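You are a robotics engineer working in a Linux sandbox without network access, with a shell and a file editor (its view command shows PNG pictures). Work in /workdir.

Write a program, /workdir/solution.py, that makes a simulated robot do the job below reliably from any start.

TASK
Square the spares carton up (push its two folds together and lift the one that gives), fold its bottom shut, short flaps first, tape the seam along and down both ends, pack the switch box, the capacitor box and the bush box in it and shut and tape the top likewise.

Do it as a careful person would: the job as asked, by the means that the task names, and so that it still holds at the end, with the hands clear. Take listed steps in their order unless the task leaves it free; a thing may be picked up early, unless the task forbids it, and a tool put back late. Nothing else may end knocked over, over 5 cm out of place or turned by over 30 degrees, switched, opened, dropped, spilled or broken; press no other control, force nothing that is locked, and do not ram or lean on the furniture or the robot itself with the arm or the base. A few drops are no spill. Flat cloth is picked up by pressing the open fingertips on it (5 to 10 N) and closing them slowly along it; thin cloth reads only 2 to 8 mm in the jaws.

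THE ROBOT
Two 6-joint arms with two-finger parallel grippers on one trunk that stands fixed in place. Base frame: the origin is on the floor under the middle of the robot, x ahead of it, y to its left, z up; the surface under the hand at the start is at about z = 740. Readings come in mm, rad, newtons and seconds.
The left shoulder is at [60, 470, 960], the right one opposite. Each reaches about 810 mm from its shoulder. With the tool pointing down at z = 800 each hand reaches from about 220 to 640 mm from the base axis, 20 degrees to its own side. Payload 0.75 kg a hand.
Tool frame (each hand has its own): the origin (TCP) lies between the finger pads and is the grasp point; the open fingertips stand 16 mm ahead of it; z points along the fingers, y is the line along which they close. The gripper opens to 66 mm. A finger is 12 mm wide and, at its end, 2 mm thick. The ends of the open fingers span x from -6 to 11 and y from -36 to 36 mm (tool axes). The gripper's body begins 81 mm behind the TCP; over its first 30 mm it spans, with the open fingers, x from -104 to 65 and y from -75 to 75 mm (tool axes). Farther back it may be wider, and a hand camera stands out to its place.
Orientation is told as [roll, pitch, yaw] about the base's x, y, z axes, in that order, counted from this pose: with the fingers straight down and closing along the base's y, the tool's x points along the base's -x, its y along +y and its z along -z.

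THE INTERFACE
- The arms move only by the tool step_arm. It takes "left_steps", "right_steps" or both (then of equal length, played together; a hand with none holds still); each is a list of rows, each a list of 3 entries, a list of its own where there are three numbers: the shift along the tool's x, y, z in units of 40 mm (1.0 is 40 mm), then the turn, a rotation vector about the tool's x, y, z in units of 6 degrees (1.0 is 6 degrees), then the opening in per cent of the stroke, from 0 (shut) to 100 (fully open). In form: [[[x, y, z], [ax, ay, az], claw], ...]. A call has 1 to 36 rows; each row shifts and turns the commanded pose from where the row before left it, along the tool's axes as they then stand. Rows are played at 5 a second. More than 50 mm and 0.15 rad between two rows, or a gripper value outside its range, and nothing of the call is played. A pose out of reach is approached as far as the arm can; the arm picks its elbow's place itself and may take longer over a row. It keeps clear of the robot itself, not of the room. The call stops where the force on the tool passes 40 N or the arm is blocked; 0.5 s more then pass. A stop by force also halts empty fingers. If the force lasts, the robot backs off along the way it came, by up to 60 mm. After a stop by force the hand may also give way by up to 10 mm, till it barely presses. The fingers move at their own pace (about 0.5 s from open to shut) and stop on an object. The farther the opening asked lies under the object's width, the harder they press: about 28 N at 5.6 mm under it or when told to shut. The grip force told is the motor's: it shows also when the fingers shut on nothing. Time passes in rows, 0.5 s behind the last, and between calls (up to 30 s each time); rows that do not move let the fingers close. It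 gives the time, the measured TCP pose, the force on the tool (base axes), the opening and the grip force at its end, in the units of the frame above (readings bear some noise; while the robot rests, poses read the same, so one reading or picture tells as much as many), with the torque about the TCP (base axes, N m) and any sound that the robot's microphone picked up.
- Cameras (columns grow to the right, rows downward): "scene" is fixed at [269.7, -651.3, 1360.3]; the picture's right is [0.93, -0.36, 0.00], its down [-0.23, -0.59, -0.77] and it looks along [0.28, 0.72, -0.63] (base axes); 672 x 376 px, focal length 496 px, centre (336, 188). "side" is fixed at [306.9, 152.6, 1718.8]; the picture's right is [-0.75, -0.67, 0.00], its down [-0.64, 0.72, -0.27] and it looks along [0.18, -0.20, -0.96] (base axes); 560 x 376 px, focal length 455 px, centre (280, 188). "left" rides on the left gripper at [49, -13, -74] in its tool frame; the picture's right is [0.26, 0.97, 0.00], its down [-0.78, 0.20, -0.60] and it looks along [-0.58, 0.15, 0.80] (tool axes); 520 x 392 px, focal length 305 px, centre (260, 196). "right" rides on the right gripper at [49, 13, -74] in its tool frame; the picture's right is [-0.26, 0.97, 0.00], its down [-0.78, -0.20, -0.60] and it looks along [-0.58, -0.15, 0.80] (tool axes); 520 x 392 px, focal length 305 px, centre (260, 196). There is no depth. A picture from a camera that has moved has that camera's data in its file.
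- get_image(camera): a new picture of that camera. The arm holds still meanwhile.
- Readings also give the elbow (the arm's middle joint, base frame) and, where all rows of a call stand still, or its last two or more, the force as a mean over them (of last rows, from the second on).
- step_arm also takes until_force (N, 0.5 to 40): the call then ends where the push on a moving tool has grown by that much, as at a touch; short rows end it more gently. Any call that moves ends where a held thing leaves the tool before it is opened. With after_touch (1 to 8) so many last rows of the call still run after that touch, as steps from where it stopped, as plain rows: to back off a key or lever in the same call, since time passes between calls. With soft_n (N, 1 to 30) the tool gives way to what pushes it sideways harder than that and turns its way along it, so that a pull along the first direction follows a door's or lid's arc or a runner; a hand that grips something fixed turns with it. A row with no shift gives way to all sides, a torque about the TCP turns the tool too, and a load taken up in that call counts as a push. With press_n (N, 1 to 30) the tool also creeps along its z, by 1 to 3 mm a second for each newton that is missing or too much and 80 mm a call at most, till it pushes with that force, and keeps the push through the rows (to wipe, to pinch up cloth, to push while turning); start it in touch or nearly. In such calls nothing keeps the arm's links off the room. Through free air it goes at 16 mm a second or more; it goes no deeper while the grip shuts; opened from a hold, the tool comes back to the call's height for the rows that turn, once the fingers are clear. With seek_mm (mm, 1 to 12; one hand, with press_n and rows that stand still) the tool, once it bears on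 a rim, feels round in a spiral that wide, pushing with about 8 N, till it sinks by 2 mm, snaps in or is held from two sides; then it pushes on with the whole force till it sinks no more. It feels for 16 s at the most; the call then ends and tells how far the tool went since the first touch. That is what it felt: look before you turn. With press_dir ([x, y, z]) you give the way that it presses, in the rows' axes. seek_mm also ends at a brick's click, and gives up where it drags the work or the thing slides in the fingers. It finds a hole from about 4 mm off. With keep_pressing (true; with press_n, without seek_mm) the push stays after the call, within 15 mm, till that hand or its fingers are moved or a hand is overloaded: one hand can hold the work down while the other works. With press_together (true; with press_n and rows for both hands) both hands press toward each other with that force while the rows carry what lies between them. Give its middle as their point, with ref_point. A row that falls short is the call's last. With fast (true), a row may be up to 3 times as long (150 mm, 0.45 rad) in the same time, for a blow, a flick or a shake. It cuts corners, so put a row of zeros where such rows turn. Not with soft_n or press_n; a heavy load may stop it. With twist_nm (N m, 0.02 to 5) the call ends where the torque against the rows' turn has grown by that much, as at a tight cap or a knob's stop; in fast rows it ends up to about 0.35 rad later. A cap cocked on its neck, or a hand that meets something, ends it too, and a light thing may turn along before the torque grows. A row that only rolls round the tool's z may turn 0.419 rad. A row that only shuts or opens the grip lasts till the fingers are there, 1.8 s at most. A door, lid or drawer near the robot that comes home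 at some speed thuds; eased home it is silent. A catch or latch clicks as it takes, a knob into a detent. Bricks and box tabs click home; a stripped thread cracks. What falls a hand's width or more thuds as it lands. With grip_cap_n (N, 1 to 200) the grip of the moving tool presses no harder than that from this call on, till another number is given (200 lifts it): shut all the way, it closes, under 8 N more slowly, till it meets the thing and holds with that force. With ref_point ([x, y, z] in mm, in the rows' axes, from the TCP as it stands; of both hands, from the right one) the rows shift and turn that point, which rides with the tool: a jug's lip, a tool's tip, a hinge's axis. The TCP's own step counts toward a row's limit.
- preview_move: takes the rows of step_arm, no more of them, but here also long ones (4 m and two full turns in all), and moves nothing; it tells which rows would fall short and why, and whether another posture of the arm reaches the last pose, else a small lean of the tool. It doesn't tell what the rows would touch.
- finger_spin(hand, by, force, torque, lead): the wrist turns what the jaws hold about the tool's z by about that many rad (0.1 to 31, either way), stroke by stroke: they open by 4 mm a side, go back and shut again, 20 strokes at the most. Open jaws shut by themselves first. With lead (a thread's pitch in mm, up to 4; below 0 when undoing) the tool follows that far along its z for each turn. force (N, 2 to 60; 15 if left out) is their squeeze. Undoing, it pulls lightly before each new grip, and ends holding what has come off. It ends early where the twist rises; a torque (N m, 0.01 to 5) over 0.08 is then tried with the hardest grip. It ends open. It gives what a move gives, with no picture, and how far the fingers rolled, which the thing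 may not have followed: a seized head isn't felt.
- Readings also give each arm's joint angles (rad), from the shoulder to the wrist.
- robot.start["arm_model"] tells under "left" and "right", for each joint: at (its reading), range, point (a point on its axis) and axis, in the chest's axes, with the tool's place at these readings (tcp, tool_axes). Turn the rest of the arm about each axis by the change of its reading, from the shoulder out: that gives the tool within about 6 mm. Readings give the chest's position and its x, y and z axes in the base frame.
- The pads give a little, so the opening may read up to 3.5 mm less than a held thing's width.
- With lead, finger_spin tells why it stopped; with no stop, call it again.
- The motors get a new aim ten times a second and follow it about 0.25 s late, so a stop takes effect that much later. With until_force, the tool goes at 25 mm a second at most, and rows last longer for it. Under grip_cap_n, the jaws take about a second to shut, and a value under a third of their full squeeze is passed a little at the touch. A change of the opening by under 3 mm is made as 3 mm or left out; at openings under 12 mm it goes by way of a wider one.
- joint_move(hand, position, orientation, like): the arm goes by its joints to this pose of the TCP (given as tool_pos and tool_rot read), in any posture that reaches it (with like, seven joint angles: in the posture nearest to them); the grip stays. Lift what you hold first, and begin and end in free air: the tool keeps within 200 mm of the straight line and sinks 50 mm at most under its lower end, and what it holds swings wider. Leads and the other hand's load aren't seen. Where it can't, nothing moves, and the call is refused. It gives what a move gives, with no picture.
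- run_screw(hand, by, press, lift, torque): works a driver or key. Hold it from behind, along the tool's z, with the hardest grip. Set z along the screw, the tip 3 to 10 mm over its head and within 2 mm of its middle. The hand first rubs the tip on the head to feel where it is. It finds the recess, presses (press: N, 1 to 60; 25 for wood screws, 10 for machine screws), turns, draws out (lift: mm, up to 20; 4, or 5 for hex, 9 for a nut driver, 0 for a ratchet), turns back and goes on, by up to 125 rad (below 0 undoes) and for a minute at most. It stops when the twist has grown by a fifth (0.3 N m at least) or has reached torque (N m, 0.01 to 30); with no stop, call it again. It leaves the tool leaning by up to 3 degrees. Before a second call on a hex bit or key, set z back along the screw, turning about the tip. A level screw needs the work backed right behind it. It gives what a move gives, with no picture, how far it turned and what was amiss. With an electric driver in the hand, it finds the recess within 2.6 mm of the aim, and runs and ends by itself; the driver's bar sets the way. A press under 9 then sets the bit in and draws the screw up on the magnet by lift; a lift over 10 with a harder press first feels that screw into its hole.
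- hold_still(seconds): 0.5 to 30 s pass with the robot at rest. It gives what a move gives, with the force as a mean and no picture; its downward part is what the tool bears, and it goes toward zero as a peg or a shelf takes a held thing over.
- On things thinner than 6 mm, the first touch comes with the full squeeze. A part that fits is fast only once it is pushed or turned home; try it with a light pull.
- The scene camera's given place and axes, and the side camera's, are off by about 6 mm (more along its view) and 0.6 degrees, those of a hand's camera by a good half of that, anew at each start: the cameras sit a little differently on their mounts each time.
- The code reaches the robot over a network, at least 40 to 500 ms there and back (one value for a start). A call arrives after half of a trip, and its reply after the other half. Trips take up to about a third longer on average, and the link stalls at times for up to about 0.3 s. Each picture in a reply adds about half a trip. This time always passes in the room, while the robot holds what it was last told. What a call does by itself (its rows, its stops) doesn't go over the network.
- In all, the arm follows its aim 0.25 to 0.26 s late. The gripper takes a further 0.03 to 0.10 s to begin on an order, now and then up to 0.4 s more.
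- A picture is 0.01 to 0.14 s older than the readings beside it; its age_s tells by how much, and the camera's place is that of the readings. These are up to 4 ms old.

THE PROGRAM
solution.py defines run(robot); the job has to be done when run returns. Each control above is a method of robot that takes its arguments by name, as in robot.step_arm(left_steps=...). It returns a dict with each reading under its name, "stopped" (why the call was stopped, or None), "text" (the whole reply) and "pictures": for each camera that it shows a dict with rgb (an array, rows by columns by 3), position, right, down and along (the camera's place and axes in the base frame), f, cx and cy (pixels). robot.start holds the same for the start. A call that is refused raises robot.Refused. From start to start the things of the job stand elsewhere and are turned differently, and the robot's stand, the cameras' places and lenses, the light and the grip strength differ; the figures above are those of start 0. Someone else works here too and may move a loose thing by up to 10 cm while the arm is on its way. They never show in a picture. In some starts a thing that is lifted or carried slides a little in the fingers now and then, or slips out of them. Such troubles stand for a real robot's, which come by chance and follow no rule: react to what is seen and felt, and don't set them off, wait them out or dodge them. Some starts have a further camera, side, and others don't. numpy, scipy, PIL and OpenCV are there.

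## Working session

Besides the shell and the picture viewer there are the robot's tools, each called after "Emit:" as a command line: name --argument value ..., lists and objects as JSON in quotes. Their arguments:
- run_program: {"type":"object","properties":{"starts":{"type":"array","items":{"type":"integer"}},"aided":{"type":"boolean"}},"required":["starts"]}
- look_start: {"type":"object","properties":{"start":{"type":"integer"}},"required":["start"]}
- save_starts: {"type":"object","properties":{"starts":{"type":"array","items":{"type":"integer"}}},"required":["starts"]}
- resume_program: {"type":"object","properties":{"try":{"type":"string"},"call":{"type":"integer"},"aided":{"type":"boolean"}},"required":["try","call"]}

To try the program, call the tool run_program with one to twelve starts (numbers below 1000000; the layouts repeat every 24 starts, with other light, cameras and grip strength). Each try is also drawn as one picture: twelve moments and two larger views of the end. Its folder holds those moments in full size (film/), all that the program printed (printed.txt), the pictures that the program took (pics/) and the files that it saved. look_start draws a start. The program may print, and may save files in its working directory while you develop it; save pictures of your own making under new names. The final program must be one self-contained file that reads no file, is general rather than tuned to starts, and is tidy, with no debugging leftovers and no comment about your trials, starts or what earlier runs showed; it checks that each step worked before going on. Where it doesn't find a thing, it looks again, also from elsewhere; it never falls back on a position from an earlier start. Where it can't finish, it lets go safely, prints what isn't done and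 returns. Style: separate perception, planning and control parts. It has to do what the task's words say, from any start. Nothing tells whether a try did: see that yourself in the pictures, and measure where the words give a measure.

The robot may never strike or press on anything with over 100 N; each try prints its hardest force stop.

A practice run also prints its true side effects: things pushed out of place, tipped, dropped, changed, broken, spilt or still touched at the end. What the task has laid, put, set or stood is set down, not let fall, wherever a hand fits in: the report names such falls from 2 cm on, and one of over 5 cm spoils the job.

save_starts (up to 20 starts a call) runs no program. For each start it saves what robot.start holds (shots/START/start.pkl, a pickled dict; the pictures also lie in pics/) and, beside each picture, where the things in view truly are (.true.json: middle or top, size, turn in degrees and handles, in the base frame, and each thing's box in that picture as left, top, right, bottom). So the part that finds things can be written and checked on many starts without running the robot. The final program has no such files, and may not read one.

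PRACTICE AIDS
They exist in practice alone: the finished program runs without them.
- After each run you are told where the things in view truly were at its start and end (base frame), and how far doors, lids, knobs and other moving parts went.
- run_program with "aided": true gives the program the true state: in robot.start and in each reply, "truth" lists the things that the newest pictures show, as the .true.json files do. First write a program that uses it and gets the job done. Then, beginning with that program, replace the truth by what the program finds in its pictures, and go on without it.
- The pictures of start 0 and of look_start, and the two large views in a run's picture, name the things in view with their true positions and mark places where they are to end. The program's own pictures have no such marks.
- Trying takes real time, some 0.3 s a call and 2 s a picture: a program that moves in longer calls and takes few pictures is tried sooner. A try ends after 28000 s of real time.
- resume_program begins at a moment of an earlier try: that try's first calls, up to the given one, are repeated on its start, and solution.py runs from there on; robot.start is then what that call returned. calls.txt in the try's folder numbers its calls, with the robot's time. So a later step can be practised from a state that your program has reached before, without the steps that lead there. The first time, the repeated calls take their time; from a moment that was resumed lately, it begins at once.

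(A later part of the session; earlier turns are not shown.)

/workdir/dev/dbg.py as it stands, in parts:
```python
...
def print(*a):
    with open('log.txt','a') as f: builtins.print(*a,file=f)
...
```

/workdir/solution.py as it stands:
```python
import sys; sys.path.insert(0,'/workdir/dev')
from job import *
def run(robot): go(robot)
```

```bash
cd /workdir; sed -n 1,520p final.py
```

```text
"""Squares a flat carton, shuts and tapes its bottom, packs three boxes into it, and shuts and tapes its top.

Perception calibrates the arms and cameras on the table top and lays models of the things over the pictures.
Planning turns what is seen into goals for the hands. Control plays those goals on the soft arms.
The job itself is a loop: look, choose the step that the carton's state calls for, do it, and look again.
"""

from collections import Counter, namedtuple
from contextlib import suppress
from functools import cached_property, partial
from itertools import product
from operator import itemgetter

import cv2
import numpy as np
from scipy import ndimage
from scipy.spatial.transform import Rotation

# ---------------------------------------------------------------------------
# Geometry. Millimetres, degrees (joints in radians) and newtons; base frame.
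# ---------------------------------------------------------------------------

X, Y, Z = np.eye(3)
SIDES = (("left", 1), ("right", -1))


class Trouble(Exception):
    """A step cannot be carried through."""


class Mishap(Trouble):
    """An attempt was cut short; another one may work."""


class Slip(Mishap):
    """The robot felt a held thing go."""


class OutOfReach(Mishap):
    """The robot could not take a pose on the way."""


def vec(*values):
    return np.array(values, float)


def unit(v):
    return v / np.linalg.norm(v)


def sin(degrees):
    return np.sin(np.radians(degrees))


def cos(degrees):
    return np.cos(np.radians(degrees))


def tan(degrees):
    return np.tan(np.radians(degrees))


def bearing(v):
    return np.degrees(np.arctan2(v[1], v[0]))


def wrap(degrees, period=360):
    return (degrees + period / 2) % period - period / 2


def from_rotvec(v):
    return Rotation.from_rotvec(v).as_matrix()


def rotvec(R):
    return Rotation.from_matrix(R).as_rotvec()


def turn(axis, degrees):
    return from_rotvec(unit(axis) * np.radians(degrees))


def angle_between(R1, R2):
    return np.degrees(np.linalg.norm(rotvec(R1.T @ R2)))


def axes(z, x=None, y=None):
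    """Axes (as columns) with the given z, and x or y as near as can be to the given one."""
    z = unit(z)
    x = np.cross(y, z) if x is None else x - z * (z @ x)
    return np.column_stack([unit(x), np.cross(z, unit(x)), z])


# ---------------------------------------------------------------------------
# Control: arm model and motion of the two hands.
# ---------------------------------------------------------------------------

Goal = namedtuple("Goal", "p R gap push", defaults=(None, np.zeros(3)))
Goal.__doc__ = "A TCP pose, the opening in mm (None keeps it) and the force the hand exerts there."

FINGERTIP = vec(0, 0, 16)
FULL_GAP = 66.0
CAMERA_PLACE, CAMERA_AIM = vec(49, -13, -74), vec(-0.44, 0.10, 0.89)
WAY_SHARES = np.linspace(0, 1, 21)

Block = namedtuple("Block", "centre axes half")
Load = namedtuple("Load", "balls weight centre contact", defaults=((), 0, np.zeros(3), np.zeros(3)))
Load.__doc__ = "What a hand carries, in its axes: balls that cover it, its weight, and where it meets the work."


def at_tip(p, R, gap=None, push=np.zeros(3)):
    return Goal(p - R @ FINGERTIP, R, gap, push)


def leaning(side, lean):
    """Fingers down and side by side along x, the hand leaning to its own side with its camera outward."""
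    return axes(vec(0, -side * sin(lean), -cos(lean)), x=side * Y)


def block_between(low, high):
    return Block((vec(*low) + high) / 2, np.eye(3), (vec(*high) - low) / 2)


def distance_to(block, points):
    outside = np.abs((points - block.centre) @ block.axes) - block.half
    return np.linalg.norm(np.maximum(outside, 0), axis=-1) + np.minimum(outside.max(axis=-1), 0)


def apart(centres_a, radii_a, centres_b, radii_b):
    """The least gap between two sets of balls."""
    distances = np.linalg.norm(centres_a[..., None, :] - centres_b[..., None, :, :], axis=-1)
    return (distances - radii_a[:, None] - radii_b).min(axis=(-2, -1))


class Arm:
    """Kinematics of one arm, and how far its soft joints give."""

    LIMITS = np.array([[-3.054, 3.054], [-1.815, 1.222], [0.035, 3.107],
                       [-3.054, 3.054], [-1.833, 2.199], [-3.054, 3.054]])
    UPPER, FORE, HAND = vec(59.55, 0, 300), 300.0, 199.7
    STIFFNESS = vec(85, 254, 259, 51, 330, 50)
    FRICTION = vec(4.0, 10.5, 7.0, 3.0, 2.0, 4.0) / 1000
    SAG = vec(0, 2.7, -1.0, 0, 2.0, 0) / 1000

    def __init__(self, side):
        self.shoulder = vec(60, 470 * side, 960)
        self.sense = -side
        self.offsets = np.zeros(6)

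    def chain(self, q):
        """TCP position, tool axes, and a point and the direction of each joint's axis."""
        def about_z(a):
            c, s = np.cos(a), self.sense * np.sin(a)
            return np.array([[c, -s, 0], [s, c, 0], [0, 0, 1]])

        def about_y(a):
            c, s = np.cos(a), np.sin(a)
            return np.array([[c, 0, s], [0, 1, 0], [-s, 0, c]])

        base = about_z(q[0])
        fore = base @ about_y(q[1] + q[2])
        rolled = fore @ about_z(q[3])
        tool = rolled @ about_y(q[4]) @ about_z(q[5])
        elbow = self.shoulder + base @ about_y(q[1]) @ self.UPPER
        wrist = elbow + self.FORE * fore[:, 2]
        points = np.array([self.shoulder, self.shoulder, elbow, wrist, wrist, wrist])
        directions = np.array([self.sense * Z, base[:, 1], base[:, 1], self.sense * fore[:, 2],
                               rolled[:, 1], self.sense * tool[:, 2]])
        return wrist + self.HAND * tool[:, 2], tool, points, directions

    def pose(self, q):
        return self.chain(q)[:2]

    def postures(self, p, R):
        """Both wrist postures for a pose."""
        w = p - self.HAND * R[:, 2] - self.shoulder
        upper, offset = np.linalg.norm(self.UPPER), np.arctan2(self.UPPER[0], self.UPPER[2])
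        bend = np.arccos(np.clip((w @ w - upper ** 2 - self.FORE ** 2) / (2 * upper * self.FORE), -1, 1))
        lift = (np.arctan2(np.hypot(w[0], w[1]), w[2]) - offset
                - np.arctan2(self.FORE * np.sin(bend), upper + self.FORE * np.cos(bend)))
        q = vec(self.sense * np.arctan2(w[1], w[0]), lift, bend + offset, 0, 0, 0)
        M = self.pose(q)[1].T @ R
        return [np.r_[q[:3], self.sense * np.arctan2(k * M[1, 2], k * M[0, 2]),
                      k * np.arccos(np.clip(M[2, 2], -1, 1)),
                      self.sense * np.arctan2(k * M[2, 1], -k * M[2, 0])] for k in (1, -1)]

    def follow(self, start, p, R):
        """Joint angles near `start` for a pose; damped, so a straight wrist is passed smoothly."""
        low, high = self.LIMITS.T + self.offsets + [[0.03], [-0.03]]
        q, low[2] = start, 0.4
        for _ in range(4):
            at, tool, points, directions = self.chain(q)
            J = np.vstack([np.cross(directions, at - points).T, 100 * directions.T])
            error, damping = np.r_[p - at, 100 * rotvec(R @ tool.T)], np.full(6, 100.0)
            pull = J.T @ error - damping * (q - start)
            step = np.linalg.solve(J.T @ J + np.diag(damping), pull)
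            barred = (q <= low) & (step < 0) | (q >= high) & (step > 0)
            if barred.any():
                step = np.linalg.solve(J.T @ J + np.diag(damping + 1e9 * barred), pull)
            q = np.clip(q + step * min(1, 0.4 / (np.abs(step).max() + 1e-9)), low, high)
        return q

    def wrist_way(self, start, end):
        """Even steps of the joints; where the wrist has to pass straight, its two rolls pause meanwhile."""
        even = start + (end - start) * WAY_SHARES[:, None]
        if start[4] * end[4] < 0:
            share = np.round(20 * np.clip(start[4] / (start[4] - end[4]), 0.3, 0.7)) / 20
            rolls = np.interp(WAY_SHARES, (0, share - 0.1, share + 0.1, 1), (0, share, share, 1))
            even[:, 3:] = start[3:] + (end - start)[3:] * rolls[:, None]
            even[:, 4] = np.interp(WAY_SHARES, (0, share - 0.1, share + 0.1, 1),
                                   (start[4], 0.33 * np.sign(start[4]), 0.33 * np.sign(end[4]), end[4]))
        return even

    def way(self, start, end, bulge):
        """Joint angles from start to end, with the TCP going straight or along a bow."""
        first, last = self.pose(start)[0], self.pose(end)[0]
        way = []
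        for k, even in zip(WAY_SHARES, self.wrist_way(start, end)):
            q, aim = even.copy(), first + (last - first) * k + bulge * (4 * k * (1 - k)) ** 0.7
            for _ in range(4):
                at, _, points, directions = self.chain(q)
                J = np.cross(directions, at - points)[:3].T
                step = np.linalg.solve(J.T @ J + 900 * np.eye(3), J.T @ (aim - at) - 900 * (q - even)[:3])
                q[:3] = np.clip(q[:3] + np.clip(step, -0.4, 0.4), (-3, -1.75, 0.45), (3, 1.12, 2.98))
            way.append(q)
        return np.array(way)

    def room(self, q):
        """Distance in radians from the joint limits, the stretched elbow and the straight wrist."""
        low, high = self.LIMITS.T + self.offsets
        return min((q - low).min(), (high - q).min(), q[2] - 0.35, abs(q[4]) - 0.12)

    def as_read(self, q):
        """The pose that the robot takes these true joint angles for."""
        return self.pose(q - self.offsets)

    def give(self, q, forces=()):
        """By how much the joints yield to gravity and to forces that the hand exerts at points in its axes."""
        p, tool, points, directions = self.chain(q)
        torque = np.zeros(6)
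        for force, point in forces:
            torque -= np.cross(directions, p + tool @ point - points) @ force
        for weight, where, joints in ((3.87, p - 100 * tool[:, 2], 6), (2.7, points[3], 3), (7.5, points[2], 2)):
            torque[:joints] -= weight * np.cross(directions, where - points)[:joints, 2]
        return torque / 1000 / self.STIFFNESS + self.SAG


class Hand:
    """What one hand was last told, and where it truly is by its last reading."""

    def __init__(self, name, side, reading):
        self.name, self.side, self.arm = name, side, Arm(side)
        self.read(reading)
        self.q, self.push, self.drag = self.joints, np.zeros(3), np.zeros(6)
        self.gap, self.load, self.rests = FULL_GAP, Load(), np.inf
        self.aim = (self.arm.pose(self.q - self.give(self.q, self.push))[0], np.diag([-1.0, 1, -1]))

    def read(self, reading):
        def value(key):
            return np.array(reading[f"{self.name}_{key}"], float)

        self.read_joints = value("joint angles")[[0, 1, 3, 4, 5, 6]]
        self.joints = self.read_joints + self.arm.offsets
        self.p, self.R = self.arm.pose(self.joints)
        self.force, self.opening = value("contact_force"), float(value("opening"))

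    def calibrate(self, offsets):
        self.q = self.q + offsets - self.arm.offsets
        self.arm.offsets = offsets

    def give(self, q, push):
        return self.arm.give(q, [(push, self.load.contact), (self.load.weight * Z, self.load.centre)])

    def halt(self):
        """After a stop the robot takes its pose of that moment, which isn't told, as its command."""
        self.q, self.push, self.drag = self.joints, -self.force - self.load.weight * Z, np.zeros(6)
        self.aim = self.arm.as_read(self.q - self.give(self.q, self.push))

    def settle(self):
        """Tells if the hand, at rest in free air, is in place.

        The mean miss of the first rests after a stop or a wide miss is the error of the assumed command."""
        p, R = self.arm.pose(self.q)
        there = np.linalg.norm(self.p - p) < 14 and np.abs(self.joints - self.q).max() < 0.3
        self.rests = self.rests + 1 if there else 1
        if self.rests < 5:
            spin = from_rotvec(rotvec(self.R @ R.T) / self.rests)
            self.aim = self.aim[0] + (self.p - p) / self.rests, spin @ self.aim[1]
            self.q = self.q + (self.joints - self.q) / self.rests
        return there

    def posture(self, goals):
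        """The joint angles at the first goal that leave the most room along all of them, with that room."""
        def rated(start):
            q, room = start, min(self.arm.room(start), 0.2)
            for a, b in zip(goals, goals[1:]):
                count = int(rows_between(a, b, 40, 8)) + 1
                for i in range(1, count + 1):
                    goal = blend(a, b, i / count)
                    q = self.arm.follow(q, goal.p, goal.R)
                    room = min(room, self.arm.room(q) - 0.02 * angle_between(self.arm.pose(q)[1], goal.R))
            return room - 0.004 * np.abs(start - self.q).sum() - 0.02 * (start[4] * self.q[4] < 0), start

        return max(map(rated, self.arm.postures(*goals[0][:2])), key=lambda option: option[0])

    @property
    def goal(self):
        return Goal(*self.arm.pose(self.q), self.gap, self.push)

    @property
    def tip(self):
        return self.p + self.R @ FINGERTIP

    def balls(self, q, gap=None):
        """Centres and radii of balls that cover the arm, the hand and what it carries."""
        p, R, points, _ = self.arm.chain(q)
        half = (self.gap if gap is None else gap) / 2
        fingers = [(0, s * (half + 0.6 * r), z, r) for s in (1, -1) for z, r in ((8, 8), (-20, 14), (-55, 22))]
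        body = [(0, y, -96, 26) for y in (-55, -18, 18, 55)] + [
            (-85, 0, -111, 38), (-40, 0, -130, 26), (50, -13 * self.side, -82, 22),
            (0, 0, -130, 45), (0, 0, -175, 38), (0, 0, -215, 38)]
        local = np.array(fingers + body + list(self.load.balls))
        links = np.vstack([np.linspace(points[3], points[2], 6), np.linspace(points[2], points[1], 5)[1:3]])
        return np.vstack([p + local[:, :3] @ R.T, links]), np.r_[local[:, 3], np.full(8, 36)]

    def row(self, q, gap, push):
        """The row that brings the arm to q, leading it by its sag and friction."""
        self.drag = np.clip(self.drag + (q - self.q) / 0.006, -1, 1)
        p, R = self.arm.as_read(q - self.give(q, push) + self.drag * self.arm.FRICTION)
        shift, spin = self.aim[1].T @ (p - self.aim[0]), rotvec(self.aim[1].T @ R)
        shift *= min(1, 49 / (np.linalg.norm(shift) + 1e-9))
        spin *= min(1, 0.148 / (np.linalg.norm(spin) + 1e-9))
        self.aim = (self.aim[0] + self.aim[1] @ shift, self.aim[1] @ from_rotvec(spin))
        self.q, self.gap, self.push = q, gap, push
        return [(shift / 40).tolist(), (np.degrees(spin) / 6).tolist(), float(np.clip(100 * gap / FULL_GAP, 0, 100))]


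def blend(a, b, k):
    return Goal(a.p + (b.p - a.p) * k, a.R @ from_rotvec(rotvec(a.R.T @ b.R) * k),
                a.gap if b.gap is None else b.gap, a.push + (b.push - a.push) * k)


def rows_between(a, b, step, spin):
    return max(np.linalg.norm(b.p - a.p) / step, angle_between(a.R, b.R) / spin,
               np.linalg.norm(b.push - a.push) / 5, 1)


def as_paths(paths):
    """Lists of goals of one length, by hand; a shorter one waits at its end."""
    paths = {name: goals if isinstance(goals, list) else [goals] for name, goals in paths.items()}
    length = max(len(goals) for goals in paths.values())
    return {name: goals + goals[-1:] * (length - len(goals)) for name, goals in paths.items()}


class Control:
    """Moves the hands along paths of goals and takes pictures."""

    def __init__(self, robot):
        self.robot, self.obstacles, self.heard = robot, list, ""
        self.hands = {name: Hand(name, side, robot.start) for name, side in SIDES}
        self.left, self.right = self.hands["left"], self.hands["right"]

    def call(self, control, **arguments):
        reply = getattr(self.robot, control)(**arguments)
        self.heard += str(reply.get("heard", ""))
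        if "left_tool_pos" in reply:
            for hand in self.hands.values():
                hand.read(reply)
        return reply

    def picture(self, camera):
        return self.call("get_image", camera=camera)["pictures"][camera]

    def lift(self, height, step=15):
        self.move({name: Goal(hand.goal.p + height * Z, hand.goal.R) for name, hand in self.hands.items()}, step)

    def wait(self, seconds):
        self.call("hold_still", seconds=seconds)

    def move(self, paths, step=25, spin=6, rest=1, **options):
        """Straight lines through the goals, at most `step` mm and `spin` degrees a row."""
        paths = as_paths(paths)
        last = {name: self.hands[name].goal for name in paths}
        plan = {name: [(self.hands[name].q,)] for name in paths}
        for goals in zip(*paths.values()):
            count = int(np.ceil(max(rows_between(last[name], goal, step, spin)
                                    for name, goal in zip(paths, goals)) - 0.01))
            for name, goal in zip(paths, goals):
                for i in range(1, count + 1):
                    g = blend(last[name], goal, i / count)
                    plan[name].append((self.hands[name].arm.follow(plan[name][-1][0], g.p, g.R), g.gap, g.push))
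                last[name] = g
        self.play({name: states[1:] for name, states in plan.items()}, rest, **options)

    def swing(self, paths, step=40, spin=7.5, rest=1):
        """Through free air to the first goal of each path, in the posture that suits the whole path."""
        paths = as_paths(paths)
        ends = {name: self.hands[name].posture(goals)[1] for name, goals in paths.items()}
        for _ in range(4):
            ways = self.clearest(ends)
            marks, spent = self.timing(ways, step, spin)
            plan = {}
            for name, way in ways.items():
                gap = self.hands[name].gap if paths[name][0].gap is None else paths[name][0].gap
                states = np.transpose([np.interp(marks, spent, joint) for joint in way.T])
                plan[name] = [(q, gap, np.zeros(3)) for q in states]
            try:
                self.play(plan, rest)
            except OutOfReach:
                step, spin = 0.6 * step, 0.6 * spin
                continue
            if all([self.hands[name].settle() for name in plan]):
                return
        raise Mishap("an arm does not get to its place")

    def timing(self, ways, step, spin):
        """Where the rows fall on the ways, and the ways' points, both counted in rows' worth of motion."""
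        effort = np.zeros(len(WAY_SHARES) - 1)
        for name, way in ways.items():
            poses = [Goal(*self.hands[name].arm.pose(q)) for q in way]
            effort = np.max([effort, np.abs(np.diff(way, axis=0)).max(axis=1) / 0.2,
                             [np.linalg.norm(b.p - a.p) / step for a, b in zip(poses, poses[1:])],
                             [angle_between(a.R, b.R) / spin for a, b in zip(poses, poses[1:])]], axis=0)
        spent = np.r_[0, np.cumsum(effort + 1e-6)]
        return np.linspace(0, spent[-1], int(np.ceil(spent[-1])) + 1)[1:], spent

    def clearest(self, ends):
        """Of several bows to the given joint angles, those that keep best clear of things and of each other."""
        def want(clearance, margin):
            ramp = np.minimum(clearance[0] + 120 * WAY_SHARES, clearance[-1] + 120 * WAY_SHARES[::-1])
            return (np.maximum(np.minimum(ramp, margin) - clearance, 0) ** 2).sum()

        def option(hand, bulge):
            way = hand.arm.way(hand.q, ends[hand.name], bulge) if hand.name in ends else [hand.q] * len(WAY_SHARES)
            balls = [hand.balls(q) for q in way]
            centres, radii = np.array([b[0] for b in balls]), balls[0][1]
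            cost = sum(want((distance_to(block, centres) - radii).min(axis=1), 25) for block in self.obstacles())
            return cost + 0.2 * np.linalg.norm(bulge), way, centres, radii

        def joint_cost(pair):
            (cost_a, _, *balls_a), (cost_b, _, *balls_b) = pair
            return cost_a + cost_b + want(apart(*balls_a, *balls_b), 30)

        options = {name: [] for name in self.hands}
        for bulges in ([(0, 0, 0)], [(0, 0, 60), (0, 0, 120), (0, 70, 50)],
                       [(-70, 0, 100), (0, 0, 180), (-50, 90, 130), (0, 150, 60), (70, 0, 100), (-50, -70, 130)]):
            for name, hand in self.hands.items():
                if name in ends or not options[name]:
                    options[name] += [option(hand, vec(x, hand.side * y, z)) for x, y, z in bulges]
            best = min(product(*options.values()), key=joint_cost)
            if joint_cost(best) < 60:
                break
        return {name: chosen[1] for name, chosen in zip(self.hands, best) if name in ends}

    def play(self, plan, rest, **options):
        """Sends joint states as rows."""
        plan = {name: states + states[-1:] * rest for name, states in plan.items()}
        for first in range(0, len(next(iter(plan.values()))), 36):
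            steps = {name + "_steps": [self.hands[name].row(*state) for state in states[first:first + 36]]
                     for name, states in plan.items()}
            reply = self.call("step_arm", **steps, **options)
            if reply["stopped"] or "out of reach" in reply["text"]:
                for name, hand in self.hands.items():
                    hand.rests = 0
                    if name in plan:
                        hand.halt()
                if not reply["stopped"]:
                    raise OutOfReach("a pose is out of reach")
                raise (Slip if "left the tool" in reply["stopped"] else Mishap)(reply["stopped"])


# ---------------------------------------------------------------------------
# Perception: pictures, and where the cameras and the arms truly are.
# ---------------------------------------------------------------------------

TABLE = 740.0
EDGE_FLOOR = 0.038


class View:
    """One picture. `place` and `axes` (right, down, along) follow the calibration."""

    def __init__(self, camera, picture, hand=None):
        self.camera, self.rgb = camera, np.ascontiguousarray(picture["rgb"], np.uint8)
        self.f, self.centre = picture["f"], vec(picture["cx"], picture["cy"]) - 0.5
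        self.place = vec(*picture["position"])
        self.axes = Rotation.from_matrix(np.transpose([picture[k] for k in ("right", "down", "along")])).as_matrix()
        self.arm, self.slacks = hand and hand.arm, {}
        self.joints = hand and hand.read_joints
        p, R = self.arm.pose(self.joints) if hand else (np.zeros(3), np.eye(3))
        self.mounted = R.T @ (self.place - p), R.T @ self.axes

    def correct(self, errors):
        """Errors: shift and turn of the camera on its mount, then the offsets of its arm's joints."""
        p, R = self.arm.pose(self.joints + errors[6:]) if self.arm else (np.zeros(3), np.eye(3))
        self.place = p + R @ (self.mounted[0] + errors[:3])
        self.axes = R @ from_rotvec(errors[3:6]) @ self.mounted[1]
        return self

    def project(self, points):
        local = (points - self.place) @ self.axes
        return self.centre + self.f * local[..., :2] / np.maximum(local[..., 2:], 1)

    def rays(self, pixels):
        flat = (pixels - self.centre) / self.f
        return flat @ self.axes[:, :2].T + self.axes[:, 2]

    def on_level(self, pixels, z):
        rays = self.rays(pixels)
        return self.place + rays * (z - self.place[2]) / rays[..., 2:]

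    def homography(self, origin, across, down):
        """From the pixels of a map, which lies at `origin` with these steps, to the picture's."""
        K = np.array([[self.f, 0, self.centre[0]], [0, self.f, self.centre[1]], [0, 0, 1]])
        return K @ self.axes.T @ np.column_stack([across, down, origin - self.place])

    def mapped(self, image, origin, across, down, size):
        """An image of this view as it lies on a plane, and where the plane is in the picture."""
        H = self.homography(origin, across, down)
        flags = cv2.INTER_LINEAR | cv2.WARP_INVERSE_MAP
```

```bash
cd /workdir; cp solution.py dev/stub.py; cp final.py solution.py; python3 -c "import solution; print('ok')"
```

```text
ok
```

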